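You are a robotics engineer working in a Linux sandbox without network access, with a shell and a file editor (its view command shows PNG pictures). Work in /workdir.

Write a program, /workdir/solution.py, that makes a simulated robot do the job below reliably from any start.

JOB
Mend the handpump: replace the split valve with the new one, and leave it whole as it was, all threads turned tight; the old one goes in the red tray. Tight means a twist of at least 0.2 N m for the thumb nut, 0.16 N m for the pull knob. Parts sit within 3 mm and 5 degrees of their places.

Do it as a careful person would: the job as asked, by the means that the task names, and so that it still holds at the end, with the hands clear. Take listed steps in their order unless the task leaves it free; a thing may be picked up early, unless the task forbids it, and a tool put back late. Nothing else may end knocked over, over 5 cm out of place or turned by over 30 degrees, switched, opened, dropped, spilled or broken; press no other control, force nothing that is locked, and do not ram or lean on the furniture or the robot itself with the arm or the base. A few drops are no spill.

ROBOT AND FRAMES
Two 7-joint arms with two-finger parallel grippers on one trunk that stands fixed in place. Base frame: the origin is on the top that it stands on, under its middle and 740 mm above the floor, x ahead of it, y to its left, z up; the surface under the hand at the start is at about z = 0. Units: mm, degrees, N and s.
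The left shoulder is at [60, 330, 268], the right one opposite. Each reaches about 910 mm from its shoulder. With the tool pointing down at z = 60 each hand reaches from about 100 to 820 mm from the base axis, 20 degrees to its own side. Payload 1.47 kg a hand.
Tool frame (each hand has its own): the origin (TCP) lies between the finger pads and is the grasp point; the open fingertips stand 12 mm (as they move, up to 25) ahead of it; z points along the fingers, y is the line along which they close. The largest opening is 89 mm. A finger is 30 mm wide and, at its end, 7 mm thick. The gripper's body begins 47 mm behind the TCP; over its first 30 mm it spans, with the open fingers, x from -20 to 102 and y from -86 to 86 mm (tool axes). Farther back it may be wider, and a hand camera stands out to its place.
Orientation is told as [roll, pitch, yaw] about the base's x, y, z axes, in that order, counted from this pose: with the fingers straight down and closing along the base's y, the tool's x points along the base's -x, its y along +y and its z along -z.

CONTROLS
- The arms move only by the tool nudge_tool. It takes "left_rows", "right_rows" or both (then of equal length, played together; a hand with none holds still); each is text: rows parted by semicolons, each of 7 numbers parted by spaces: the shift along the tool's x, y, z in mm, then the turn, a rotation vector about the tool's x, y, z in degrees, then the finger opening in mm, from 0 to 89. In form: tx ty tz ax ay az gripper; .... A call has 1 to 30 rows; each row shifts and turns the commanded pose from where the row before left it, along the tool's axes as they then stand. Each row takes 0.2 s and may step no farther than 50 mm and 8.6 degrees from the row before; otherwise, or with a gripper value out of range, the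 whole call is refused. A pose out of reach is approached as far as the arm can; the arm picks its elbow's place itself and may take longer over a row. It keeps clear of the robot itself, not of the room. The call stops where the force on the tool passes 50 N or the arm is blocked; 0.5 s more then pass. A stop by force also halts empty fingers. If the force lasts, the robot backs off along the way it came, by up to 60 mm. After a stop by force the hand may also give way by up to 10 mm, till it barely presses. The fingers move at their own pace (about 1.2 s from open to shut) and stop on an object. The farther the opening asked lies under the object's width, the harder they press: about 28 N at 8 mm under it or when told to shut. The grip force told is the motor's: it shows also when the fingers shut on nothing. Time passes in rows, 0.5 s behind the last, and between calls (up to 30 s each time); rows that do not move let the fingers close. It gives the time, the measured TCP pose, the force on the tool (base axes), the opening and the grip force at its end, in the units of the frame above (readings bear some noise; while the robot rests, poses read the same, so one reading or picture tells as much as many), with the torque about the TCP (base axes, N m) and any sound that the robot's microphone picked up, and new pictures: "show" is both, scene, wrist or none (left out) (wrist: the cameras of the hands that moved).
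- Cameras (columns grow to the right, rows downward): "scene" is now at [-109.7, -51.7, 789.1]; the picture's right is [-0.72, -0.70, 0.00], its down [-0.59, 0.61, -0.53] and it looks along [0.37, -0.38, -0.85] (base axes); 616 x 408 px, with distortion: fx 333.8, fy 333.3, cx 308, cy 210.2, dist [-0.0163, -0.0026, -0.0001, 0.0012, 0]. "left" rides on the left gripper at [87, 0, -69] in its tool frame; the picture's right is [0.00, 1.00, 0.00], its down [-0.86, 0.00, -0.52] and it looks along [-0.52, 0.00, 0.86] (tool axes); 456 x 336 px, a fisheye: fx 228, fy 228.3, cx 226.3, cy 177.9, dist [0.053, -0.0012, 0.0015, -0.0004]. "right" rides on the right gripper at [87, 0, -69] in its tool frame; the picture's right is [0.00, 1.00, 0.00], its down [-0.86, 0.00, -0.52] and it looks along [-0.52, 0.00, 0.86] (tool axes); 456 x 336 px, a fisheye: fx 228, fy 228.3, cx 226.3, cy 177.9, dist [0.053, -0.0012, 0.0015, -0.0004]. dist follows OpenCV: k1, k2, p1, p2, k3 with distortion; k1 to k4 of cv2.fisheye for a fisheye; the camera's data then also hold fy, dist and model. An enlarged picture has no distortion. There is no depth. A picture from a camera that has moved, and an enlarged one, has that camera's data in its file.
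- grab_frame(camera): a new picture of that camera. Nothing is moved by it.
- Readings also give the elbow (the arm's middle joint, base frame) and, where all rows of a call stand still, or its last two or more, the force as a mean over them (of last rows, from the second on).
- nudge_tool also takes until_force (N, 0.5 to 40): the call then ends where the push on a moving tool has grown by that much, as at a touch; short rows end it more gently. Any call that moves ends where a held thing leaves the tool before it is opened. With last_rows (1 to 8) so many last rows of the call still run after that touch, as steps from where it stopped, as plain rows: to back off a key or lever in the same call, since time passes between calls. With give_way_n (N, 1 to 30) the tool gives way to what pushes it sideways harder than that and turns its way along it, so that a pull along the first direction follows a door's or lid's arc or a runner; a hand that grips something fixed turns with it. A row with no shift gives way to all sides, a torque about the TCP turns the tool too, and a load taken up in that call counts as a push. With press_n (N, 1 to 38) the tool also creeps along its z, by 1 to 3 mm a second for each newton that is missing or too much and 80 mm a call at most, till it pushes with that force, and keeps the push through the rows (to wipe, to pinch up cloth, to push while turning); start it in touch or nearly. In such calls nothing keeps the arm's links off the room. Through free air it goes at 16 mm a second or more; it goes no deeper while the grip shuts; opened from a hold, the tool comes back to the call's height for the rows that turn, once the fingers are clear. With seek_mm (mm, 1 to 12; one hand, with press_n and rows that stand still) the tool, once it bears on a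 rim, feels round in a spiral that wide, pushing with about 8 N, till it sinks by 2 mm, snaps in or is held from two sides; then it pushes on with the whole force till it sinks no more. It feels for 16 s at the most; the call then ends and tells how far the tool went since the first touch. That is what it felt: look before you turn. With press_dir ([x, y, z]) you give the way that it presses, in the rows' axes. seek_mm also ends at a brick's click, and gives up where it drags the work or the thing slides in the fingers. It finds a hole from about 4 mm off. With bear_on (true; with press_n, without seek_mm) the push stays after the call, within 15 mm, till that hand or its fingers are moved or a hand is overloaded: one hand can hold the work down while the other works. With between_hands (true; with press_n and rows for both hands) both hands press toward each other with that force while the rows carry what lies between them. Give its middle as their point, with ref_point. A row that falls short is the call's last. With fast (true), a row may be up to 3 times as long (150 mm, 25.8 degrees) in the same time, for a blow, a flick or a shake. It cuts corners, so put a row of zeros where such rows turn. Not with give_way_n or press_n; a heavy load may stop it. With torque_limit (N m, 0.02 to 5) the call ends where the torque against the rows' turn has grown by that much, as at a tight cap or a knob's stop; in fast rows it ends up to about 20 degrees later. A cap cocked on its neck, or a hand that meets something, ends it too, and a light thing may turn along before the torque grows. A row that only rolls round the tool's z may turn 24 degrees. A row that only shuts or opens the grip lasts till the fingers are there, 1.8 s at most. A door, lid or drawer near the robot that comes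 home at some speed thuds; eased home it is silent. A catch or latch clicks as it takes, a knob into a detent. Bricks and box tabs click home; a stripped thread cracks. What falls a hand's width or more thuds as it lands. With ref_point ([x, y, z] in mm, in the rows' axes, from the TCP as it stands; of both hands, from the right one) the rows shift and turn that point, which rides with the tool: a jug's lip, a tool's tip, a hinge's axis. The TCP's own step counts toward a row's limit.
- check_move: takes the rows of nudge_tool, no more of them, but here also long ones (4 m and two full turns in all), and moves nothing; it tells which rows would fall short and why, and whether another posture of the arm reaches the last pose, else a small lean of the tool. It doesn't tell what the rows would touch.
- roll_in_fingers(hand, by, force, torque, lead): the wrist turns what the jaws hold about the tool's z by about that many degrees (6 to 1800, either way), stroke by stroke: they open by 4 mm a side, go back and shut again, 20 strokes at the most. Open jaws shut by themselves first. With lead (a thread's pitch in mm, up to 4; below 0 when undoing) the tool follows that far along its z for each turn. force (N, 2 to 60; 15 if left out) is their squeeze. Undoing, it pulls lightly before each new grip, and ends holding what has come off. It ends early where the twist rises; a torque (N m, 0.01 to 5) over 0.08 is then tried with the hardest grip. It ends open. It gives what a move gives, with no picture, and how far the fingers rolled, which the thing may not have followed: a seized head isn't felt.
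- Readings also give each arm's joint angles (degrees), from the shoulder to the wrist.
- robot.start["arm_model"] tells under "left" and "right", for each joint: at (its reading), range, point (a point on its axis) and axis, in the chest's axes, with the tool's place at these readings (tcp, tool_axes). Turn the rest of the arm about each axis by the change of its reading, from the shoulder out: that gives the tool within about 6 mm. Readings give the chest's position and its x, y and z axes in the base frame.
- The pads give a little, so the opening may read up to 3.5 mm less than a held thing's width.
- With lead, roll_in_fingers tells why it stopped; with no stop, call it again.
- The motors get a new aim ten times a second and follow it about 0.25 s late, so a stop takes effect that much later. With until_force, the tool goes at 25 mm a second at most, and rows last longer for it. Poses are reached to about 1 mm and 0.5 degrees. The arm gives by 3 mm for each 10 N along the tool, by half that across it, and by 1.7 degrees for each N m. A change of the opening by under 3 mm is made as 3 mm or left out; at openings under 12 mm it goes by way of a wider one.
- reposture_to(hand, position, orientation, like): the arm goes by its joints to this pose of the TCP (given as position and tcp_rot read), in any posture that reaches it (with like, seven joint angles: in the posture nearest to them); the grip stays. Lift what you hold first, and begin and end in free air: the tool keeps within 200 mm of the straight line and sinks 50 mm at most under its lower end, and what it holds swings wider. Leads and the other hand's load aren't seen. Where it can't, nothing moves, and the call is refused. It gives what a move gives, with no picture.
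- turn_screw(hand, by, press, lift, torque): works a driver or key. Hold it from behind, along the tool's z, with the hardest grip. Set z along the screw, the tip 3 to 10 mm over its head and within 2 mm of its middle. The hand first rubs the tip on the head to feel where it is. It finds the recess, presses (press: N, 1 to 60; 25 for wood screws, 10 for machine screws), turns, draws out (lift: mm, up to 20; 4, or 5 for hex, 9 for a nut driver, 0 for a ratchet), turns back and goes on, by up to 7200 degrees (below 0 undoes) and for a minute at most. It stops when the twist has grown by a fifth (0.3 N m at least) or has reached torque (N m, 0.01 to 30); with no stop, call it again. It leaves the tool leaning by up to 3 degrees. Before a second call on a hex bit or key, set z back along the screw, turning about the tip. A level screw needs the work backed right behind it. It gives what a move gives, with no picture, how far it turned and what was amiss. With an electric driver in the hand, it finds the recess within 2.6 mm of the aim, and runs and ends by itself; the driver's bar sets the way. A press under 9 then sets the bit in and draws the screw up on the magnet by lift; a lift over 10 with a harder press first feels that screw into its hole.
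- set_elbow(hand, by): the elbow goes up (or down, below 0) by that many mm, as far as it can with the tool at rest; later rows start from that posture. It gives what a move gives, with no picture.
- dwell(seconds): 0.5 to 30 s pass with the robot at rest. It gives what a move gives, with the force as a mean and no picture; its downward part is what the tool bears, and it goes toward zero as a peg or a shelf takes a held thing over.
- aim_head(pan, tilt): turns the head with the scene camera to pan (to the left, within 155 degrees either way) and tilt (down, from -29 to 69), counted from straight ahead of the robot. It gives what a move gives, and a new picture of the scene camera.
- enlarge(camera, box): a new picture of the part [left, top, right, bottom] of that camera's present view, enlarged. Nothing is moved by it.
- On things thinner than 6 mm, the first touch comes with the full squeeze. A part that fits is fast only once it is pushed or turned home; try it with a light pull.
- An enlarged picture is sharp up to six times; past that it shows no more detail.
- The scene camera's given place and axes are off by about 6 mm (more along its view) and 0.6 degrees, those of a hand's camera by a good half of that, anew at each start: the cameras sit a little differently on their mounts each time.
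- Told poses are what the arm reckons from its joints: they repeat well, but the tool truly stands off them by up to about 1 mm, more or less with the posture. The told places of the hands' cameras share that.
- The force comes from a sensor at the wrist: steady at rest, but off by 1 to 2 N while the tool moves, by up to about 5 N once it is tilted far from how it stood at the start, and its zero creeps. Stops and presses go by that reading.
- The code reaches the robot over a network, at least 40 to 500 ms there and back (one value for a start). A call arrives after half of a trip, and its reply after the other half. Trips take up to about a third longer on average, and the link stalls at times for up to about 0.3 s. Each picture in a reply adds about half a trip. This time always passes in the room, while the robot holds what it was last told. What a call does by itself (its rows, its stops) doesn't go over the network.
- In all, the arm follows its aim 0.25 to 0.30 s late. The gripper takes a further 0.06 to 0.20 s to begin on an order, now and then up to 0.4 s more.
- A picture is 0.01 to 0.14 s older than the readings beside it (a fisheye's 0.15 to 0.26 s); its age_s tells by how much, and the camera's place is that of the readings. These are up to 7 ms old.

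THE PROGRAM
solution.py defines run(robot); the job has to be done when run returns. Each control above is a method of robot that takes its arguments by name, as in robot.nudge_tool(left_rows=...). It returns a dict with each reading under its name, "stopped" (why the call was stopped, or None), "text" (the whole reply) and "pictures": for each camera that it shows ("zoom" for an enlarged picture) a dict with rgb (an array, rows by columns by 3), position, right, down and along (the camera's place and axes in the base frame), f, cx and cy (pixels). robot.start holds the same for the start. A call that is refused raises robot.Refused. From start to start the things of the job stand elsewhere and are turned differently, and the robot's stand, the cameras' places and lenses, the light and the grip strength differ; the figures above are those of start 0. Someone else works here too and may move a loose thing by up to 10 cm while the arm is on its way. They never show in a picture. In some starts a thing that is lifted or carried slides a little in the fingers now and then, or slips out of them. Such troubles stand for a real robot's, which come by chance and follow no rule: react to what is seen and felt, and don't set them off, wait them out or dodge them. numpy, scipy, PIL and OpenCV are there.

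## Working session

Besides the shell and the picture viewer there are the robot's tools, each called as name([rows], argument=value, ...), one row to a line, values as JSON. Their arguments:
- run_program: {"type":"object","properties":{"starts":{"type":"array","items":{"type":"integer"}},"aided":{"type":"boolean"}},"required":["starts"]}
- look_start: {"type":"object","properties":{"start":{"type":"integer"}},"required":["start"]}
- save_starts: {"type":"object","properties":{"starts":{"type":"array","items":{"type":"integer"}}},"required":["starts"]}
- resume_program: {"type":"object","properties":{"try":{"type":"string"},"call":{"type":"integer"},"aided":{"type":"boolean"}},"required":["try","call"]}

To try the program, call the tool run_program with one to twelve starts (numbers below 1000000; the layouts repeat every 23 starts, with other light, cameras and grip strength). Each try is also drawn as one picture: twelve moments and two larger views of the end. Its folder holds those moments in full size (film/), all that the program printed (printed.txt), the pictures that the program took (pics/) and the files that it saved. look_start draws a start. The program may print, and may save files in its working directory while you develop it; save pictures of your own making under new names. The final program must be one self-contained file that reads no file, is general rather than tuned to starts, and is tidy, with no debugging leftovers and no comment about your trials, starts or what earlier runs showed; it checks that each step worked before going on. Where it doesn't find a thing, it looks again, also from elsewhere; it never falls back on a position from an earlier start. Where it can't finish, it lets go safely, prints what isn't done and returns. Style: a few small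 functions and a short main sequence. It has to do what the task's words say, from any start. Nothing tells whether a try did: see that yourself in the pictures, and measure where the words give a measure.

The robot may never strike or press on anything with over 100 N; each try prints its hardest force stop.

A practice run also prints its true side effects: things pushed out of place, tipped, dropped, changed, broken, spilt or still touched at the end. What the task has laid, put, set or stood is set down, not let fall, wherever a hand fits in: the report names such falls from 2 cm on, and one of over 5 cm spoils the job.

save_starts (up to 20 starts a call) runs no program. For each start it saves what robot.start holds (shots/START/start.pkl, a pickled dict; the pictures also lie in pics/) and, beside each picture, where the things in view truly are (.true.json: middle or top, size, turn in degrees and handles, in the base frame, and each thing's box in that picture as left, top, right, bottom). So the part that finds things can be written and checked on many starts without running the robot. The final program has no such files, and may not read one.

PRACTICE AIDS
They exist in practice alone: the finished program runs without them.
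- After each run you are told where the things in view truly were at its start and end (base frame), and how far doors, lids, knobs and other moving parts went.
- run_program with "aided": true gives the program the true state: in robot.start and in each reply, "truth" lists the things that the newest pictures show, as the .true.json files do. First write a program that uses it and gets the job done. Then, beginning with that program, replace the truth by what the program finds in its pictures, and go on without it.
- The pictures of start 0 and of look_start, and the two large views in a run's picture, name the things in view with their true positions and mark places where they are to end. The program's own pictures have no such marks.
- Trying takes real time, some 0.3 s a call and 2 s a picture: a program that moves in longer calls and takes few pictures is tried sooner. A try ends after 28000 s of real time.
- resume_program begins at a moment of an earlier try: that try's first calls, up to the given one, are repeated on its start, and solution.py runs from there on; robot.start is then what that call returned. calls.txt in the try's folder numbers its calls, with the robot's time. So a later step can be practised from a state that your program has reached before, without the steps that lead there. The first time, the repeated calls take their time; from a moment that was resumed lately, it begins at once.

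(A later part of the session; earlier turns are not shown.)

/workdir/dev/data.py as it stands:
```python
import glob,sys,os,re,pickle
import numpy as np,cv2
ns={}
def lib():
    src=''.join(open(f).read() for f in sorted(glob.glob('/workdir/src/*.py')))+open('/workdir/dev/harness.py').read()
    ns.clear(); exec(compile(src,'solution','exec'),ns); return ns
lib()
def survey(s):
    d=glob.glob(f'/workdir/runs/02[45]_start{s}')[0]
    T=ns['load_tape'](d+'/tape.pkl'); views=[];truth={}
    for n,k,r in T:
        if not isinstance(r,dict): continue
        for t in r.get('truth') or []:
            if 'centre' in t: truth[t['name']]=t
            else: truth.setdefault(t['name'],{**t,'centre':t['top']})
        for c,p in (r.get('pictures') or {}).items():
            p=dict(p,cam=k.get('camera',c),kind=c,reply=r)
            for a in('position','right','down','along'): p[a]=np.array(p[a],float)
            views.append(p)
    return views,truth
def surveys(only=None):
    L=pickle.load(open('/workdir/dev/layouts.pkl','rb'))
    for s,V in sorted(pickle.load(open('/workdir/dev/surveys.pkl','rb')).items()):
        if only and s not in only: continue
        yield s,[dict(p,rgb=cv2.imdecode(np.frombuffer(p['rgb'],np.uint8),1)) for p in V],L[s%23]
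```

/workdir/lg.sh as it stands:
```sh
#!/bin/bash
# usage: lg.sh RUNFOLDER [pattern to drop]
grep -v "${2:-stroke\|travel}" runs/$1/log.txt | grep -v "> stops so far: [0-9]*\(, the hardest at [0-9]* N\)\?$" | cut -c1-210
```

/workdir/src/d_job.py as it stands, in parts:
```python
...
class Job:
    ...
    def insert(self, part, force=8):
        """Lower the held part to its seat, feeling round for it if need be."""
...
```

run_program(starts=[57,72,81,87,88,90,71,82,89,91,75,84])

```text
start 57: the program ran to its end; ended at 1417 s after 739 calls; force stops 0; side effects: none; picture: runs/039_start57/film.png
truly, at the start (base frame, mm): new valve middle [421.0, 56.0, 10.0], turned -3.0 degrees; pump barrel middle [134.0, -35.0, 62.0], turned 45.0 degrees; spout head middle [150.0, -51.0, 111.0], turned 45.0 degrees; red gasket middle [134.0, -35.0, 136.0], turned 45.0 degrees; guide plate middle [134.0, -35.0, 151.0], turned 45.0 degrees; thumb nut middle [98.0, -72.0, 155.0], turned 45.0 degrees; thumb nut middle [171.0, 1.0, 155.0], turned 45.0 degrees; pull knob middle [134.0, -35.0, 197.0], turned 45.0 degrees; red tray top [262.0, 96.0, 4.0], turned -163.0 degrees
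truly, at the end (base frame, mm): pump barrel middle [134.0, -36.0, 62.0], turned 44.0 degrees; spout head middle [150.0, -50.0, 111.0], turned 45.0 degrees; red gasket middle [134.0, -34.0, 136.0], turned 45.0 degrees; guide plate middle [134.0, -35.0, 151.0], turned 45.0 degrees; thumb nut middle [98.0, -72.0, 155.0], turned 102.0 degrees; thumb nut middle [171.0, 1.0, 155.0], turned 28.0 degrees; pull knob middle [135.0, -34.0, 197.0], turned 45.0 degrees; split valve middle [264.0, 94.0, 14.0], turned 108.0 degrees; red tray top [262.0, 96.0, 4.0], turned -163.0 degrees
The pump is mended.
sim 1417 real 1614 calls 740

start 72: the program ran to its end; ended at 1747 s after 846 calls; force stops 0; side effects: none; picture: runs/039_start72/film.png
truly, at the start (base frame, mm): new valve middle [450.0, 71.0, 10.0], turned -32.0 degrees; pump barrel middle [134.0, -35.0, 62.0], turned 45.0 degrees; spout head middle [150.0, -51.0, 111.0], turned 45.0 degrees; red gasket middle [134.0, -35.0, 136.0], turned 45.0 degrees; guide plate middle [134.0, -35.0, 151.0], turned 45.0 degrees; thumb nut middle [98.0, -72.0, 155.0], turned 45.0 degrees; thumb nut middle [171.0, 1.0, 155.0], turned 45.0 degrees; pull knob middle [134.0, -35.0, 197.0], turned 45.0 degrees; red tray top [308.0, 83.0, 4.0], turned -45.0 degrees; red tray middle [308.0, 83.0, 12.0], turned -45.0 degrees
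truly, at the end (base frame, mm): new valve middle [134.0, -36.0, 34.0], turned 45.0 degrees; pump barrel middle [134.0, -35.0, 62.0], turned 43.0 degrees; spout head middle [149.0, -50.0, 111.0], turned 45.0 degrees; guide plate middle [134.0, -35.0, 151.0], turned 45.0 degrees; thumb nut middle [98.0, -72.0, 155.0], turned 99.0 degrees; thumb nut middle [171.0, 1.0, 155.0], turned 12.0 degrees; pull knob middle [134.0, -35.0, 197.0], turned 45.0 degrees; split valve middle [309.0, 85.0, 14.0], turned 27.0 degrees; red tray top [308.0, 84.0, 4.0], turned -45.0 degrees
put back the barrel: the fingers missed the barrel
put back the barrel: the barrel is held off its middle
The pump is mended.
sim 1747 real 1957 calls 847

start 81: the program ran to its end; ended at 1619 s after 844 calls; force stops 0; side effects: none; picture: runs/039_start81/film.png
truly, at the start (base frame, mm): new valve middle [13.0, -121.0, 10.0], turned -3.0 degrees; pump barrel middle [180.0, 30.0, 62.0], turned -90.0 degrees; spout head middle [158.0, 30.0, 111.0], turned -90.0 degrees; red gasket middle [180.0, 30.0, 136.0], turned -90.0 degrees; guide plate middle [180.0, 30.0, 151.0], turned -90.0 degrees; thumb nut middle [180.0, 82.0, 155.0], turned -90.0 degrees; thumb nut middle [180.0, -22.0, 155.0], turned -90.0 degrees; pull knob middle [180.0, 30.0, 197.0], turned -90.0 degrees; red tray top [120.0, -191.0, 4.0], turned 76.0 degrees; leaflet middle [462.0, 278.0, 133.0], turned -86.0 degrees
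truly, at the end (base frame, mm): new valve middle [180.0, 30.0, 34.0], turned -89.0 degrees; pump barrel middle [180.0, 30.0, 62.0], turned -89.0 degrees; spout head middle [159.0, 30.0, 111.0], turned -90.0 degrees; red gasket middle [182.0, 34.0, 136.0], turned -88.0 degrees; guide plate middle [181.0, 30.0, 151.0], turned -90.0 degrees; thumb nut middle [180.0, 82.0, 155.0], turned -81.0 degrees; thumb nut middle [180.0, -22.0, 155.0], turned -76.0 degrees; pull knob middle [180.0, 30.0, 197.0], turned -91.0 degrees; split valve middle [133.0, -173.0, 14.0], turned -67.0 degrees; red tray top [120.0, -191.0, 4.0], turned 76.0 degrees; end wall middle [128.0, 651.0, 53.0], turned -90.0 degrees; feeder tub middle [6.0, 620.0, 47.0], turned 0.0 degrees; yellow front wall middle [192.0, 697.0, 53.0], turned -180.0 degrees; white long wall middle [192.0, 739.0, 53.0], turned -180.0 degrees; queen excluder middle [108.0, 528.0, 54.0], turned 0.0 degrees; comb frame middle [220.0, 582.0, 60.0], turned -90.0 degrees
put in the new valve: the fingers missed the new valve
put in the new valve: the new valve is held off its middle
The pump is mended.
sim 1619 real 1795 calls 845

start 87: the program ran to its end; ended at 1476 s after 751 calls; force stops 0; side effects: none; picture: runs/039_start87/film.png
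truly, at the start (base frame, mm): new valve middle [320.0, 203.0, 10.0], turned -9.0 degrees; pump barrel middle [120.0, -30.0, 62.0], turned 90.0 degrees; spout head middle [142.0, -30.0, 111.0], turned 90.0 degrees; red gasket middle [120.0, -30.0, 136.0], turned 90.0 degrees; guide plate middle [120.0, -30.0, 151.0], turned 90.0 degrees; thumb nut middle [120.0, -82.0, 155.0], turned 90.0 degrees; thumb nut middle [120.0, 22.0, 155.0], turned 90.0 degrees; pull knob middle [120.0, -30.0, 197.0], turned 90.0 degrees; red tray top [144.0, 121.0, 4.0], turned 180.0 degrees
truly, at the end (base frame, mm): pump barrel middle [120.0, -30.0, 62.0], turned 90.0 degrees; spout head middle [141.0, -30.0, 111.0], turned 90.0 degrees; guide plate middle [119.0, -30.0, 151.0], turned 90.0 degrees; thumb nut middle [120.0, -82.0, 155.0], turned -178.0 degrees; thumb nut middle [120.0, 22.0, 155.0], turned 106.0 degrees; pull knob middle [119.0, -30.0, 197.0], turned 90.0 degrees; split valve middle [144.0, 120.0, 14.0], turned -173.0 degrees; red tray top [144.0, 121.0, 4.0], turned 180.0 degrees; end wall middle [44.0, -651.0, 53.0], turned 90.0 degrees; comb frame middle [80.0, -582.0, 60.0], turned 90.0 degrees; yellow front wall middle [108.0, -697.0, 53.0], turned 0.0 degrees; white long wall middle [108.0, -739.0, 53.0], turned 0.0 degrees; comb frame middle [80.0, -546.0, 60.0], turned 90.0 degrees; end wall middle [172.0, -651.0, 53.0], turned 90.0 degrees; comb frame middle [80.0, -510.0, 60.0], turned 90.0 degrees; comb frame middle [80.0, -474.0, 60.0], turned 90.0 degrees
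The pump is mended.
sim 1476 real 1667 calls 752

start 88: the program ran to its end; ended at 630 s after 346 calls; force stops 0; side effects: none; picture: runs/039_start88/film.png
truly, at the start (base frame, mm): new valve middle [187.0, 14.0, 10.0], turned -152.0 degrees; pump barrel middle [64.0, -106.0, 62.0], turned 45.0 degrees; spout head middle [79.0, -121.0, 111.0], turned 45.0 degrees; red gasket middle [64.0, -106.0, 136.0], turned 45.0 degrees; guide plate middle [64.0, -106.0, 151.0], turned 45.0 degrees; thumb nut middle [27.0, -143.0, 155.0], turned 45.0 degrees; thumb nut middle [100.0, -69.0, 155.0], turned 45.0 degrees; pull knob middle [64.0, -106.0, 197.0], turned 45.0 degrees; red tray top [405.0, -23.0, 4.0], turned -133.0 degrees; red tray middle [405.0, -23.0, 12.0], turned -133.0 degrees
truly, at the end (base frame, mm): new valve middle [187.0, 14.0, 10.0], turned -152.0 degrees; pump barrel middle [282.0, 125.0, 26.0], turned 85.0 degrees; pump plunger middle [249.0, -160.0, 72.0], turned 45.0 degrees; spout head middle [264.0, -175.0, 23.0], turned 46.0 degrees; red gasket middle [248.0, -160.0, 48.0], turned 45.0 degrees; guide plate middle [249.0, -161.0, 62.0], turned 45.0 degrees; thumb nut middle [342.0, 113.0, 8.0], turned 81.0 degrees; thumb nut middle [276.0, 52.0, 8.0], turned -6.0 degrees; pull knob middle [251.0, -162.0, 154.0], turned 45.0 degrees; split valve middle [64.0, -106.0, 34.0], turned 45.0 degrees; red tray top [405.0, -23.0, 4.0], turned -133.0 degrees; red tray middle [405.0, -23.0, 12.0], turned -133.0 degrees
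lift out the barrel: the arm was stopped: stopped in row 19 (right hand): the held thing left the tool; the commanded pose is now the measured one
lift out the barrel: there is no room for the fallen barrel
lift out the barrel: there is no room for the fallen barrel
lift out the barrel: there is no room for the fallen barrel
lift out the barrel: there is no room for the fallen barrel
lift out the barrel: there is no room for the fallen barrel
lift out the barrel: there is no room for the fallen barrel
lift out the barrel: there is no room for the fallen barrel
clear the hand: there is no room for the fallen barrel
clear the hand: there is no room for the fallen barrel
clear the hand: there is no room for the fallen barrel
clear the hand: there is no room for the fallen barrel
clear the hand: there is no room for the fallen barrel
clear the hand: there is no room for the fallen barrel
clear the hand: there is no room for the fallen barrel
clear the hand: there is no room for the fallen barrel
Not done: lift out the barrel; put the split valve in the tray; put in the new valve; put back the barrel; put back the head; run down the second nut; run down the first nut; make the first nut snug; tighten the second nut; tighten the first nut; try the second nut again
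sim 630 real 700 calls 347

start 90: the program ran to its end; ended at 1647 s after 794 calls; force stops 0; side effects: none; picture: runs/039_start90/film.png
truly, at the start (base frame, mm): new valve middle [4.0, -168.0, 10.0], turned -68.0 degrees; pump barrel middle [180.0, 30.0, 62.0], turned -90.0 degrees; spout head middle [158.0, 30.0, 111.0], turned -90.0 degrees; red gasket middle [180.0, 30.0, 136.0], turned -90.0 degrees; guide plate middle [180.0, 30.0, 151.0], turned -90.0 degrees; thumb nut middle [180.0, 82.0, 155.0], turned -90.0 degrees; thumb nut middle [180.0, -22.0, 155.0], turned -90.0 degrees; pull knob middle [180.0, 30.0, 197.0], turned -90.0 degrees; red tray top [194.0, -170.0, 4.0], turned -38.0 degrees; leaflet middle [456.0, 271.0, 133.0], turned -76.0 degrees; red tray middle [194.0, -170.0, 12.0], turned -38.0 degrees
truly, at the end (base frame, mm): new valve middle [180.0, 31.0, 34.0], turned -89.0 degrees; pump barrel middle [181.0, 31.0, 62.0], turned -90.0 degrees; spout head middle [159.0, 30.0, 111.0], turned -90.0 degrees; red gasket middle [181.0, 30.0, 136.0], turned -90.0 degrees; guide plate middle [181.0, 30.0, 151.0], turned -90.0 degrees; thumb nut middle [180.0, 82.0, 155.0], turned -59.0 degrees; thumb nut middle [180.0, -22.0, 155.0], turned -84.0 degrees; pull knob middle [180.0, 29.0, 197.0], turned -91.0 degrees; split valve middle [193.0, -166.0, 14.0], turned -88.0 degrees; red tray top [194.0, -170.0, 4.0], turned -38.0 degrees; feeder tub middle [6.0, 620.0, 47.0], turned 0.0 degrees; yellow front wall middle [192.0, 697.0, 53.0], turned -180.0 degrees; white long wall middle [192.0, 739.0, 53.0], turned -180.0 degrees; entrance gate middle [2.0, 760.0, 32.0], turned -90.0 degrees; queen excluder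 middle [108.0, 528.0, 54.0], turned 0.0 degrees; comb frame middle [220.0, 582.0, 60.0], turned -90.0 degrees
put in the new valve: the new valve is held off its middle
The pump is mended.
sim 1647 real 1782 calls 795

start 71: the program ran to its end; ended at 1592 s after 853 calls; force stops 0; side effects: none; picture: runs/039_start71/film.png
truly, at the start (base frame, mm): new valve middle [230.0, -87.0, 10.0], turned 90.0 degrees; pump barrel middle [180.0, 30.0, 62.0], turned -90.0 degrees; spout head middle [158.0, 30.0, 111.0], turned -90.0 degrees; red gasket middle [180.0, 30.0, 136.0], turned -90.0 degrees; guide plate middle [180.0, 30.0, 151.0], turned -90.0 degrees; thumb nut middle [180.0, 82.0, 155.0], turned -90.0 degrees; thumb nut middle [180.0, -22.0, 155.0], turned -90.0 degrees; pull knob middle [180.0, 30.0, 197.0], turned -90.0 degrees; red tray top [111.0, -170.0, 4.0], turned -10.0 degrees; leaflet middle [445.0, 280.0, 133.0], turned -83.0 degrees
truly, at the end (base frame, mm): new valve middle [180.0, 31.0, 34.0], turned -89.0 degrees; pump barrel middle [180.0, 30.0, 62.0], turned -86.0 degrees; spout head middle [159.0, 30.0, 111.0], turned -90.0 degrees; red gasket middle [181.0, 30.0, 136.0], turned -89.0 degrees; guide plate middle [181.0, 30.0, 151.0], turned -90.0 degrees; thumb nut middle [180.0, 82.0, 155.0], turned 173.0 degrees; thumb nut middle [180.0, -22.0, 155.0], turned -109.0 degrees; pull knob middle [181.0, 29.0, 197.0], turned -90.0 degrees; split valve middle [131.0, -163.0, 14.0], turned -107.0 degrees; red tray top [111.0, -170.0, 4.0], turned -10.0 degrees; feeder tub middle [6.0, 620.0, 47.0], turned 0.0 degrees; yellow front wall middle [192.0, 697.0, 53.0], turned -180.0 degrees; white long wall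 middle [192.0, 739.0, 53.0], turned -180.0 degrees; entrance gate middle [2.0, 760.0, 32.0], turned -90.0 degrees; queen excluder middle [108.0, 528.0, 54.0], turned 0.0 degrees; comb frame middle [220.0, 582.0, 60.0], turned -90.0 degrees
take off the first nut: the arm was stopped: stopped in row 6 (right hand): the held thing left the tool; the commanded pose is now the measured one
take off the first nut: the arm was stopped: stopped in row 6 (right hand): the held thing left the tool; the commanded pose is now the measured one
take off the first nut: the first thumb nut is not seen
take off the second nut: the arm was stopped: stopped in row 19 (right hand): the held thing left the tool; the commanded pose is now the measured one
The pump is mended.
sim 1592 real 1718 calls 854

start 82: the program ran to its end; ended at 1636 s after 782 calls; force stops 0; side effects: none; picture: runs/039_start82/film.png
truly, at the start (base frame, mm): new valve middle [269.0, 119.0, 10.0], turned 121.0 degrees; pump barrel middle [120.0, -30.0, 62.0], turned 90.0 degrees; pump plunger middle [120.0, -30.0, 115.0], turned 90.0 degrees; spout head middle [142.0, -30.0, 111.0], turned 90.0 degrees; red gasket middle [120.0, -30.0, 136.0], turned 90.0 degrees; guide plate middle [120.0, -30.0, 151.0], turned 90.0 degrees; thumb nut middle [120.0, -82.0, 155.0], turned 90.0 degrees; thumb nut middle [120.0, 22.0, 155.0], turned 90.0 degrees; pull knob middle [120.0, -30.0, 197.0], turned 90.0 degrees; red tray top [113.0, 123.0, 4.0], turned 72.0 degrees; red tray middle [113.0, 123.0, 12.0], turned 72.0 degrees
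truly, at the end (base frame, mm): pump barrel middle [120.0, -30.0, 62.0], turned 90.0 degrees; pump plunger middle [119.0, -30.0, 115.0], turned 89.0 degrees; spout head middle [141.0, -30.0, 111.0], turned 90.0 degrees; red gasket middle [119.0, -30.0, 136.0], turned 90.0 degrees; guide plate middle [119.0, -30.0, 151.0], turned 90.0 degrees; thumb nut middle [120.0, -82.0, 155.0], turned 110.0 degrees; thumb nut middle [120.0, 22.0, 155.0], turned 95.0 degrees; pull knob middle [119.0, -30.0, 197.0], turned 89.0 degrees; split valve middle [116.0, 122.0, 14.0], turned 107.0 degrees; red tray top [113.0, 123.0, 4.0], turned 72.0 degrees; end wall middle [44.0, -651.0, 53.0], turned 90.0 degrees; comb frame middle [80.0, -582.0, 60.0], turned 90.0 degrees; yellow front wall middle [108.0, -697.0, 53.0], turned 0.0 degrees; white long wall middle [108.0, -739.0, 53.0], turned 0.0 degrees; comb frame middle [80.0, -546.0, 60.0], turned 90.0 degrees; end wall middle [172.0, -651.0, 53.0], turned 90.0 degrees
take off the second nut: the arm was stopped: stopped in row 12 (left hand): the held thing left the tool; the commanded pose is now the measured one
The pump is mended.
sim 1636 real 1763 calls 783

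start 89: the program ran to its end; ended at 1389 s after 756 calls; force stops 0; side effects: none; picture: runs/039_start89/film.png
truly, at the start (base frame, mm): new valve middle [227.0, -39.0, 10.0], turned -136.0 degrees; pump barrel middle [120.0, -30.0, 62.0], turned 90.0 degrees; spout head middle [142.0, -30.0, 111.0], turned 90.0 degrees; red gasket middle [120.0, -30.0, 136.0], turned 90.0 degrees; guide plate middle [120.0, -30.0, 151.0], turned 90.0 degrees; thumb nut middle [120.0, -82.0, 155.0], turned 90.0 degrees; thumb nut middle [120.0, 22.0, 155.0], turned 90.0 degrees; pull knob middle [120.0, -30.0, 197.0], turned 90.0 degrees; red tray top [126.0, 138.0, 4.0], turned -41.0 degrees
truly, at the end (base frame, mm): pump barrel middle [120.0, -31.0, 62.0], turned 90.0 degrees; spout head middle [141.0, -30.0, 111.0], turned 90.0 degrees; red gasket middle [119.0, -30.0, 136.0], turned 90.0 degrees; guide plate middle [119.0, -30.0, 151.0], turned 90.0 degrees; thumb nut middle [120.0, -82.0, 155.0], turned -173.0 degrees; thumb nut middle [120.0, 22.0, 155.0], turned 57.0 degrees; pull knob middle [119.0, -30.0, 197.0], turned 90.0 degrees; split valve middle [120.0, 132.0, 14.0], turned 107.0 degrees; red tray top [126.0, 138.0, 4.0], turned -41.0 degrees; end wall middle [44.0, -651.0, 53.0], turned 90.0 degrees; comb frame middle [80.0, -582.0, 60.0], turned 90.0 degrees; yellow front wall middle [108.0, -697.0, 53.0], turned 0.0 degrees; white long wall middle [108.0, -739.0, 53.0], turned 0.0 degrees; comb frame middle [80.0, -546.0, 60.0], turned 90.0 degrees; end wall middle [172.0, -651.0, 53.0], turned 90.0 degrees; comb frame middle [80.0, -510.0, 60.0], turned 90.0 degrees
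The pump is mended.
sim 1389 real 1601 calls 757

start 91: the program ran to its end; ended at 756 s after 545 calls; force stops 0; side effects: none; picture: runs/039_start91/film.png
truly, at the start (base frame, mm): new valve middle [224.0, 47.0, 10.0], turned 89.0 degrees; pump barrel middle [120.0, -30.0, 62.0], turned 90.0 degrees; pump plunger middle [120.0, -30.0, 115.0], turned 90.0 degrees; spout head middle [142.0, -30.0, 111.0], turned 90.0 degrees; red gasket middle [120.0, -30.0, 136.0], turned 90.0 degrees; guide plate middle [120.0, -30.0, 151.0], turned 90.0 degrees; thumb nut middle [120.0, -82.0, 155.0], turned 90.0 degrees; thumb nut middle [120.0, 22.0, 155.0], turned 90.0 degrees; pull knob middle [120.0, -30.0, 197.0], turned 90.0 degrees; red tray top [145.0, 192.0, 4.0], turned 95.0 degrees; red tray middle [145.0, 192.0, 12.0], turned 95.0 degrees
truly, at the end (base frame, mm): new valve middle [224.0, 47.0, 10.0], turned 89.0 degrees; pump barrel middle [120.0, -30.0, 62.0], turned 90.0 degrees; spout head middle [142.0, -30.0, 111.0], turned 90.0 degrees; red gasket middle [120.0, -30.0, 136.0], turned 90.0 degrees; guide plate middle [120.0, -30.0, 151.0], turned 90.0 degrees; thumb nut middle [-38.0, -140.0, 12.0], turned 115.0 degrees; thumb nut middle [288.0, -68.0, 8.0], turned 89.0 degrees; pull knob middle [120.0, -30.0, 197.0], turned 90.0 degrees; red tray top [145.0, 192.0, 4.0], turned 95.0 degrees; end wall middle [44.0, -651.0, 53.0], turned 90.0 degrees; comb frame middle [80.0, -582.0, 60.0], turned 90.0 degrees; yellow front wall middle [108.0, -697.0, 53.0], turned 0.0 degrees; white long wall middle [108.0, -739.0, 53.0], turned 0.0 degrees; comb frame middle [80.0, -546.0, 60.0], turned 90.0 degrees; end wall middle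 [172.0, -651.0, 53.0], turned 90.0 degrees; comb frame middle [80.0, -510.0, 60.0], turned 90.0 degrees
take off the second nut: the arm was stopped: stopped in row 5 (left hand): the held thing left the tool; the commanded pose is now the measured one
take off the second nut: the second thumb nut is not seen
take off the second nut: the second thumb nut is not seen
take off the second nut: the second thumb nut is not seen
take off the second nut: the second thumb nut is not seen
take off the second nut: the second thumb nut is not seen
take off the second nut: the second thumb nut is not seen
take off the second nut: the second thumb nut is not seen
Not done: take off the second nut; note where the rods were felt; lift off the head; lift out the barrel; put the split valve in the tray; put in the new valve; put back the barrel; put back the head; run down the second nut; run down the first nut; make the first nut snug; tighten the second nut; tighten the first nut; try the second nut again
sim 756 real 821 calls 546

start 75: the program ran to its end; ended at 1577 s after 750 calls; force stops 0; side effects: none; picture: runs/039_start75/film.png
truly, at the start (base frame, mm): new valve middle [434.0, 7.0, 10.0], turned 126.0 degrees; pump barrel middle [64.0, -106.0, 62.0], turned 45.0 degrees; pump plunger middle [64.0, -106.0, 115.0], turned 45.0 degrees; spout head middle [79.0, -121.0, 111.0], turned 45.0 degrees; red gasket middle [64.0, -106.0, 136.0], turned 45.0 degrees; guide plate middle [64.0, -106.0, 151.0], turned 45.0 degrees; thumb nut middle [27.0, -143.0, 155.0], turned 45.0 degrees; thumb nut middle [100.0, -69.0, 155.0], turned 45.0 degrees; pull knob middle [64.0, -106.0, 197.0], turned 45.0 degrees; red tray top [238.0, 29.0, 4.0],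 turned 118.0 degrees; red tray middle [238.0, 29.0, 12.0], turned 118.0 degrees
truly, at the end (base frame, mm): new valve middle [64.0, -105.0, 33.0], turned 45.0 degrees; pump barrel middle [64.0, -105.0, 62.0], turned 45.0 degrees; spout head middle [79.0, -121.0, 111.0], turned 45.0 degrees; guide plate middle [63.0, -105.0, 151.0], turned 45.0 degrees; thumb nut middle [27.0, -143.0, 155.0], turned 74.0 degrees; thumb nut middle [100.0, -69.0, 155.0], turned 57.0 degrees; pull knob middle [63.0, -106.0, 197.0], turned 45.0 degrees; split valve middle [239.0, 31.0, 14.0], turned 7.0 degrees; red tray top [238.0, 29.0, 4.0], turned 118.0 degrees
The pump is mended.
sim 1576 real 1729 calls 751

start 84: the program ran to its end; ended at 1509 s after 762 calls; force stops 0; side effects: none; picture: runs/039_start84/film.png
truly, at the start (base frame, mm): new valve middle [297.0, -60.0, 10.0], turned 161.0 degrees; pump barrel middle [64.0, -106.0, 62.0], turned 45.0 degrees; spout head middle [79.0, -121.0, 111.0], turned 45.0 degrees; guide plate middle [64.0, -106.0, 151.0], turned 45.0 degrees; thumb nut middle [27.0, -143.0, 155.0], turned 45.0 degrees; thumb nut middle [100.0, -69.0, 155.0], turned 45.0 degrees; pull knob middle [64.0, -106.0, 197.0], turned 45.0 degrees; red tray top [262.0, 120.0, 4.0], turned 45.0 degrees; red tray middle [262.0, 120.0, 12.0], turned 45.0 degrees
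truly, at the end (base frame, mm): new valve middle [63.0, -105.0, 34.0], turned 46.0 degrees; pump barrel middle [64.0, -105.0, 62.0], turned 45.0 degrees; spout head middle [79.0, -121.0, 111.0], turned 45.0 degrees; guide plate middle [63.0, -105.0, 151.0], turned 45.0 degrees; thumb nut middle [27.0, -143.0, 155.0], turned 102.0 degrees; thumb nut middle [100.0, -69.0, 155.0], turned 30.0 degrees; pull knob middle [63.0, -105.0, 197.0], turned 45.0 degrees; split valve middle [262.0, 121.0, 14.0], turned 27.0 degrees; red tray top [262.0, 120.0, 4.0], turned 45.0 degrees
The pump is mended.
sim 1509 real 1650 calls 763
```

```bash
cd /workdir; ./lg.sh 039_start81 | grep -v "rings\|tuck" | sed -n '/took second/,/let go head.*208\|wind/p' | cut -c1-170 | head -60
```

```text
 459.6 #227 took second thumb nut [180.6  81.5 208.3 -50.1] w 25.1 shift 0.28 F [ 0.   0.3 -0.9]
 478.7 #233   feel 19.0 4 True 32.2 F [-0.1  0.4  0. ]
 478.7 #233 let go second thumb nut [ 347.9  -44.3   32.2 -150. ] dz 1.2 w 25.1 F [-0.1  0.4  0. ] phi -15
 485.3 #237 felt [180.1  29.5   0. ] -90.2 [ 0.57 -0.03  0.  ]
 508.0 #252   bears -0.44
 517.0 #255   bears 8.3
 517.0 #255 took head [ 180.    29.8  350.7 -179.8] w 39.5 shift 0.31 F [ 0.   0.3 -8.3]
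 533.5 #261   feel 153.0 4 True 167.1 F [ 0.1  0.5 -7.9]
 533.5 #261 let go head [ 300.6 -260.5  167.1  179.8] dz 2.1 w 39.5 F [ 0.1  0.5 -7.9] phi -16
 563.4 #277 took barrel [ 180.4   30.   119.1 -123. ] w 52.1 shift 0.38 F [ 0.1  0.5 -2.5]
 580.6 #283   feel 64.0 4 True 75.7 F [ 0.   0.5 -2.4]
 580.6 #283 let go barrel [ 384.6 -128.7   75.7 -149.8] dz -0.3 w 52.1 F [ 0.   0.5 -2.4] phi -2
 610.0 #299 took split valve [ 180.3   29.7   74.7 -123.2] w 15.6 shift 0.44 F [-0.1  0.3 -0.6]
 614.6 #303 patch tray [ 118.2 -190.8    0. ] 75 []
 631.9 #310   feel 27.0 4 True 40.2 F [ 0.3  0.5 -0.4]
 631.9 #310 let go split valve [ 132.7 -172.5   40.2  -99.8] dz 1.2 w 15.6 F [ 0.3  0.5 -0.4] phi 15
 640.1 #317 patch tray [ 118.3 -190.3    0. ] 75 []
 659.2 #329 locate new valve [  12.9 -122.6    0. ]
 686.6 #340 !! take the fingers missed the new valve
 711.3 #354 not seen new valve [  12.9 -122.6    0. ]
 730.0 #366 locate new valve [  -8.1 -177.8    0. ]
 740.4 #373    > the right forearm leant on something, up to 46 N / hardest press of base, trunk or arm so far: 44 N / stopped in row 8 (right hand): the arm was blocked 
 742.7 #374    > the right forearm leant on something, up to 44 N / hardest press of base, trunk or arm so far: 44 N / stopped in row 5 (right hand): the arm was blocked 
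 744.0 #375    > the right forearm leant on something, up to 49 N / hardest press of base, trunk or arm so far: 47 N / stopped in row 4 (right hand): the arm was blocked 
 745.1 #376    > the right forearm leant on something, up to 64 N / hardest press of base, trunk or arm so far: 61 N / stopped in row 3 (right hand): the arm was blocked 
 747.1 #377    > the right forearm leant on something, up to 56 N / hardest press of base, trunk or arm so far: 61 N / stopped in row 3 (right hand): the arm was blocked 
 749.7 #378    > the right forearm leant on something, up to 47 N / hardest press of base, trunk or arm so far: 61 N / stopped in row 6 (right hand): the arm was blocked 
 752.1 #379    > the right forearm leant on something, up to 44 N / hardest press of base, trunk or arm so far: 61 N / stopped in row 5 (right hand): the arm was blocked 
 754.4 #380    > the right forearm leant on something, up to 48 N / hardest press of base, trunk or arm so far: 61 N / stopped in row 5 (right hand): the arm was blocked 
 755.5 #381    > the right forearm leant on something, up to 17 N / hardest press of base, trunk or arm so far: 61 N / stopped in row 3 (right hand): the arm was blocked 
 756.5 #382    > the right forearm leant on something, up to 49 N / hardest press of base, trunk or arm so far: 61 N / stopped in row 3 (right hand): the arm was blocked 
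 757.9 #383    > the right forearm leant on something, up to 55 N / hardest press of base, trunk or arm so far: 61 N / stopped in row 4 (right hand): the arm was blocked 
 759.2 #384    > the right forearm leant on something, up to 71 N / hardest press of base, trunk or arm so far: 69 N / stopped in row 4 (right hand): the arm was blocked 
 761.2 #385    > the right forearm leant on something, up to 52 N / hardest press of base, trunk or arm so far: 69 N / stopped in row 3 (right hand): the arm was blocked 
 763.1 #386    > the right forearm leant on something, up to 49 N / hardest press of base, trunk or arm so far: 69 N / stopped in row 7 (right hand): the arm was blocked 
 765.2 #387    > the right forearm leant on something, up to 65 N / hardest press of base, trunk or arm so far: 69 N / stopped in row 4 (right hand): the arm was blocked 
 766.9 #388    > the right forearm leant on something, up to 47 N / hardest press of base, trunk or arm so far: 69 N / stopped in row 5 (right hand): the arm was blocked 
 768.8 #389    > the right forearm leant on something, up to 51 N / hardest press of base, trunk or arm so far: 69 N / stopped in row 3 (right hand): the arm was blocked 
 771.1 #390    > the right forearm leant on something, up to 46 N / hardest press of base, trunk or arm so far: 69 N / stopped in row 4 (right hand): the arm was blocked 
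 773.3 #391    > the right forearm leant on something, up to 47 N / hardest press of base, trunk or arm so far: 69 N / stopped in row 4 (right hand): the arm was blocked 
 774.7 #392    > the right forearm leant on something, up to 50 N / hardest press of base, trunk or arm so far: 69 N / stopped in row 4 (right hand): the arm was blocked 
 777.2 #393    > the right forearm leant on something, up to 31 N / hardest press of base, trunk or arm so far: 69 N
 778.9 #394    > hardest press of base, trunk or arm so far: 69 N
 780.8 #395    > hardest press of base, trunk or arm so far: 69 N
 780.8 #395 took new valve [ -15.  -173.4   50.6  -36.2] w 15.6 shift 8.8 F [ 0.7  0.4 -1. ]
 787.9 #398    > hardest press of base, trunk or arm so far: 69 N
 789.4 #399    > hardest press of base, trunk or arm so far: 69 N
 791.1 #400    > hardest press of base, trunk or arm so far: 69 N
 798.5 #401    > hardest press of base, trunk or arm so far: 69 N
 801.7 #402    > hardest press of base, trunk or arm so far: 69 N
 803.0 #403    > hardest press of base, trunk or arm so far: 69 N
 803.0 #403   feel 23.0 4 True 34.8 F [ 0.7  0.2 -0.2]
 803.0 #403 let go new valve [ 467.7 -294.3   34.8 -179.9] dz -0.2 w 15.6 F [ 0.7  0.2 -0.2] phi -5
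 804.5 #404    > hardest press of base, trunk or arm so far: 69 N
 806.0 #405    > hardest press of base, trunk or arm so far: 69 N
 807.5 #406    > hardest press of base, trunk or arm so far: 69 N
 809.6 #409    > hardest press of base, trunk or arm so far: 69 N
 810.6 #410    > hardest press of base, trunk or arm so far: 69 N
 810.6 #412 locate new valve [ 458.3 -293.6    0. ]
 812.4 #414    > hardest press of base, trunk or arm so far: 69 N
```

```bash
cd /workdir; python - <<'E'
import sys; sys.path.insert(0,'/workdir/dev')
from data import *
with open('/workdir/runs/039_start81/tape.pkl','rb') as f:
    for i in range(402):
        n,k,r=pickle.load(f)
        if (330<=i<=340 or 360<=i<=376 or i in(385,392,393,395,398)) and isinstance(r,dict):
            if 'right_position' in r: print(i,n[:6],{x:y for x,y in k.items() if 'rows' not in x and x not in('hand','position','orientation','like')},r['t'],r['right_position'],round(r['right_tcp_rot'][2]),np.round(r['right_joint angles']).astype(int),np.round(r['right_elbow']).astype(int),(r['stopped'] or '')[:50])
            else: print(i,n,r.get('text','')[:100])
        if i==373: print(r['text'][-420:])
E
ls runs/039_start81/film; cat runs/039_start81/printed.txt
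```

```text
330 check_move right hand would fall short: row 5, 6, 7, 8, 9, 10, 11, 12 (row 5: the arm would meet the robot's bo
331 check_move every row is in reach
332 nudge_ {} 661.1 [12.3, -122.0, 105.4] -97 [115 -48 -16 176 -15  52  31] [ 152 -490  501] 
333 check_move right hand would fall short: row 5, 6, 7, 8, 9, 10, 12 (row 5: the arm would meet the robot's body; 
334 check_move every row is in reach
335 nudge_ {} 668.1 [390.5, -329.0, 225.4] -177 [ 66 -50 -53 140 -38  78  32] [  16 -535  480] 
336 nudge_ {} 674.0 [12.5, -122.4, 225.3] -37 [130 -61 -21 159 -18  80 -20] [ 225 -494  454] 
337 nudge_ {'until_force': 6} 681.3 [12.9, -122.7, 64.4] -37 [126 -41 -34 178 -33  43 -19] [ 178 -442  517] 
338 nudge_ {} 682.2 [13.0, -122.8, 64.5] -37 [126 -41 -34 178 -33  43 -19] [ 178 -442  517] 
339 nudge_ {'until_force': 6} 684.9 [13.0, -122.5, 35.0] -37 [126 -30 -37 179 -35  31 -19] [ 150 -400  543] 
340 nudge_ {} 686.6 [13.0, -122.5, 35.0] -37 [126 -30 -37 179 -35  31 -18] [ 150 -400  543] 
360 check_move every row is in reach
361 check_move every row is in reach
362 nudge_ {} 718.5 [-8.3, -178.1, 339.8] -66 [131 -63  -7 142  -7 101  12] [ 219 -505  449] 
363 repost {} 719.7 [-8.3, -178.1, 339.9] -66 [144 -65 -13 142 -12 102  22] [ 263 -464  439] 
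364 nudge_ {'until_force': 6} 730.0 [-8.6, -178.2, 106.3] -66 [139 -75 -34 181 -35  74  25] [ 284 -486  387] 
365 grab_frame taken
366 enlarge 4.00 times; it has an f, cx and cy of its own
367 check_move every row is in reach
368 nudge_ {} 731.7 [-8.6, -178.0, 106.5] -66 [139 -75 -34 181 -35  74  25] [ 284 -486  387] 
369 check_move every row is in reach
370 nudge_ {} 734.0 [-15.4, -172.8, 106.1] -36 [146 -74 -41 179 -41  75   1] [ 304 -454  386] 
371 nudge_ {'until_force': 6} 736.5 [-15.0, -172.8, 65.0] -36 [155 -81 -65 181 -65  81  12] [ 340 -407  334] 
372 nudge_ {} 737.4 [-14.9, -172.9, 65.0] -36 [155 -81 -65 181 -65  81  12] [ 340 -407  334] 
373 nudge_ {'until_force': 6} 740.4 [-10.4, -169.4, 46.1] -36 [158 -88 -77 181 -78  88  16] [ 351 -390  291] stopped in row 8 (right hand): the arm was blocked
ts allow a turn about the tool's z of: [160.0, -130.0]
the right forearm leant on something, up to 46 N
chest position: [0.0, 0.1, 268.0]
chest axes: [[1.0, 0.0, 0.0], [0.0, 1.0, 0.0], [0.0, 0.0, 1.0]]
head pan, tilt: [5.9, 62.0]
hardest press of base, trunk or arm so far: 44 N
stops so far: 1
stopped in row 8 (right hand): the arm was blocked (forearm on something outside); the commanded pose is now the measured one
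374 nudge_ {'until_force': 6} 742.7 [-7.7, -168.5, 40.7] -36 [158 -86 -79 181 -80  87  15] [ 349 -394  296] stopped in row 5 (right hand): the arm was blocked
375 nudge_ {'until_force': 6} 744.0 [-4.7, -167.2, 39.9] -37 [157 -90 -81 181 -82  91  15] [ 350 -398  274] stopped in row 4 (right hand): the arm was blocked
376 nudge_ {'until_force': 6} 745.1 [1.1, -163.7, 41.1] -37 [156 -91 -80 181 -82  92  14] [ 349 -402  272] stopped in row 3 (right hand): the arm was blocked
385 nudge_ {'until_force': 6} 761.2 [9.5, -159.7, 36.8] -37 [152 -87 -81 181 -82  88  10] [ 342 -422  291] stopped in row 3 (right hand): the arm was blocked
392 nudge_ {'until_force': 6} 774.7 [9.5, -161.2, 38.0] -37 [152 -93 -83 181 -84  93  11] [ 344 -420  261] stopped in row 4 (right hand): the arm was blocked
393 nudge_ {'until_force': 6} 777.2 [-15.3, -172.8, 35.3] -36 [ 160 -103  -89  181  -88  103   17] [ 346 -379  204] 
395 nudge_ {} 780.8 [-15.0, -173.4, 50.6] -36 [160 -96 -79 181 -79  96  17] [ 353 -380  246] 
398 nudge_ {} 787.9 [419.5, -206.6, 209.8] -162 [104 -57 -66 132 -50  83  42] [ 161 -545  447] 
00_0s.png
01_40s.png
02_92s.png
03_154s.png
04_245s.png
05_394s.png
06_547s.png
07_719s.png
08_889s.png
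09_1100s.png
10_1359s.png
11_1619s.png
put in the new valve: the fingers missed the new valve
put in the new valve: the new valve is held off its middle
The pump is mended.
sim 1619 real 1795 calls 845
```

```bash
cd /workdir; ./lg.sh 039_start81 | grep "locate head\|thread_head\|took head\|let go head" | cut -c1-150;  ./lg.sh 039_start91 | grep -v "rings\|tuck" | sed -n '/took second/,$p' | head -12 | cut -c1-170; ./lg.sh 039_start88 | grep -v "rings\|tuck" | sed -n '/took barrel/,$p' | head -12| cut -c1-170;  ./lg.sh 039_start71 | grep -v "rings\|tuck\|feel" | sed -n '/took first/,/let go second/p' | head -32| cut -c1-150; python - <<'E'
import cv2,numpy as np,glob
f=['runs/039_start81/film/07_719s.png','runs/039_start81/film/08_889s.png',sorted(glob.glob('runs/039_start91/film/*'))[-1],sorted(glob.glob('runs/039_start88/film/*'))[-1]]
im=[cv2.resize(cv2.imread(x),(760,500)) for x in f]; cv2.imwrite('view/a.png',np.vstack([np.hstack(im[:2]),np.hstack(im[2:])]))
E
```

```text
 517.0 #255 took head [ 180.    29.8  350.7 -179.8] w 39.5 shift 0.31 F [ 0.   0.3 -8.3]
 533.5 #261 let go head [ 300.6 -260.5  167.1  179.8] dz 2.1 w 39.5 F [ 0.1  0.5 -7.9] phi -16
 918.1 #478 locate head [ 303.7 -258.3    0. ]
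 937.2 #492 took head [ 303.5 -258.5  184.8  179.5] w 39.1 shift -0.06 F [ 0.4  0.6 -9. ]
 965.9 #512  thread_head True [-2.6 -0.1]
 988.4 #524 let go head [ 180.5   29.8  207.8 -178.6] dz -0.2 w 39.1 F [ 0.1  0.4 -0.7] phi -70
 421.2 #218 took second thumb nut [119.2 -81.9 208.  130.4] w 23.6 shift -0.46 F [-0.7 -0.1 -1. ]
 422.8 #221    > heard: thud / stopped in row 5 (left hand): the held thing left the tool; the commanded pose is now the measured one
 433.1 #229 not seen second thumb nut [119.5 -82.  154.5]
 441.6 #240 not seen second thumb nut [149.8 -98.7   0. ]
 457.2 #251 not seen second thumb nut [149.1  39.6   0. ]
 471.7 #266 not seen second thumb nut [ 87.4 -98.4   0. ]
 471.7 #266 !! take the second thumb nut is not seen
 481.3 #274 not seen second thumb nut [119.5 -82.  154.5]
 490.2 #289 not seen second thumb nut [  88.8 -100.3    0. ]
 503.3 #300 not seen second thumb nut [150.4 -97.4   0. ]
 518.8 #311 not seen second thumb nut [86.9 38.4  0. ]
 518.8 #311 !! take the second thumb nut is not seen
 531.6 #275 took barrel [  63.5 -106.   120.2 -102.2] w 52.1 shift -0.03 F [-0.2 -0.2 -3. ]
 536.1 #278    > heard: thud / stopped in row 19 (right hand): the held thing left the tool; the commanded pose is now the measured one
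 549.3 #287 not seen barrel [263.1 137.    0. ]
 563.2 #298 not seen barrel [205.6  46.7   0. ]
 581.2 #309 not seen barrel [186.7  36.9   0. ]
 599.8 #320 not seen barrel [211.5  26.    0. ]
 604.4 #328 patch fallen barrel [276.7 120.4   0. ] 175 []
 611.0 #334 not seen barrel [276.7 120.4   0. ]
 624.6 #342 !! take there is no room for the fallen barrel
 627.1 #344   feel 35.0 4 True 39.5 F [ 0.   0.2 -0.1]
 627.1 #344 let go fallen barrel [277.  120.3  39.5 175. ] dz 0.0 w 51.1 F [ 0.   0.2 -0.1] phi -69
 255.2 #141 took first thumb nut [180.1 -21.8 207.8 -50.2] w 25.2 shift 0.09 F [ 0.4 -0.1 -0.1]
 257.1 #144    > stopped in row 6 (right hand): the held thing left the tool; the commanded pose is now the measured one
 267.9 #152 locate first thumb nut [179.2 -21.9 154.5]
 280.6 #160  gauge first thumb nut 7.3 188.0
 290.9 #165 took first thumb nut [180.1 -21.6 207.2 -49.9] w 24.8 shift 0.25 F [0.  0.1 0. ]
 292.8 #168    > stopped in row 6 (right hand): the held thing left the tool; the commanded pose is now the measured one
 303.3 #176 not seen first thumb nut [191.1 -21.4   0. ]
 315.4 #187 not seen first thumb nut [210.8  98.5   0. ]
 331.6 #198 not seen first thumb nut [147.8  98.1   0. ]
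 348.7 #209 not seen first thumb nut [211.4 -39.3   0. ]
 348.7 #209 !! take the first thumb nut is not seen
 356.7 #217 locate first thumb nut [181.1 -30.6 154.5]
 370.8 #228 took first thumb nut [180.6 -30.3 200.9 -89.9] w 23.2 shift 0.01 F [-0.1  0.2 -0.2]
 389.2 #234 let go first thumb nut [ 335.7  -68.2   26.4 -150. ] dz -4.6 w 23.2 F [-0.4 -0.2  0.5] phi -14
 419.7 #253  gauge second thumb nut 0.0 187.7
 563.7 #313 took second thumb nut [179.9  82.2 207.8 -49.9] w 25.2 shift -0.76 F [ 0.2 -0.4 -0.3]
 568.1 #316    > heard: thud / stopped in row 19 (right hand): the held thing left the tool; the commanded pose is now the measured one
 583.9 #325 not seen second thumb nut [417.2 -41.5   0. ]
 602.1 #336 locate second thumb nut [399.5 -25.2   0. ]
 617.8 #348 took second thumb nut [399.1 -24.7  46.3 140.4] w 24.8 shift -0.11 F [ 0.2 -0.4 -0.3]
 627.0 #354 let go second thumb nut [ 420.7  -44.    30.9 -149.8] dz -0.1 w 24.8 F [ 0.  -0.1  0.9] phi -8
1247.8 #683 took first thumb nut [ 345.6  -62.3   45.6 -150.1] w 23.6 shift -0.26 F [ 0.   0.  -0.3]
1262.1 #689 let go first thumb nut [180.1 -21.4 185.  -90.1] dz -0.5 w 23.6 F [0.2 0.1 0.8] phi 21
1276.2 #699  gauge first thumb nut 7.4 188.0
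1392.2 #749  gauge first thumb nut 1.6 188.0
1427.8 #768  gauge first thumb nut 0.5 188.0
1444.3 #778  gauge first thumb nut 0.6 188.0
1471.7 #786  wind (0.12, 8) True 0.13 -130.8
1499.2 #803  gauge second thumb nut 0.3 187.7
1519.7 #809  wind (0.3, 8) True 0.31 -112.7
1542.9 #823  gauge first thumb nut -0.2 188.0
1548.2 #826  wind (0.3, 8) True 0.3 -52.6
```

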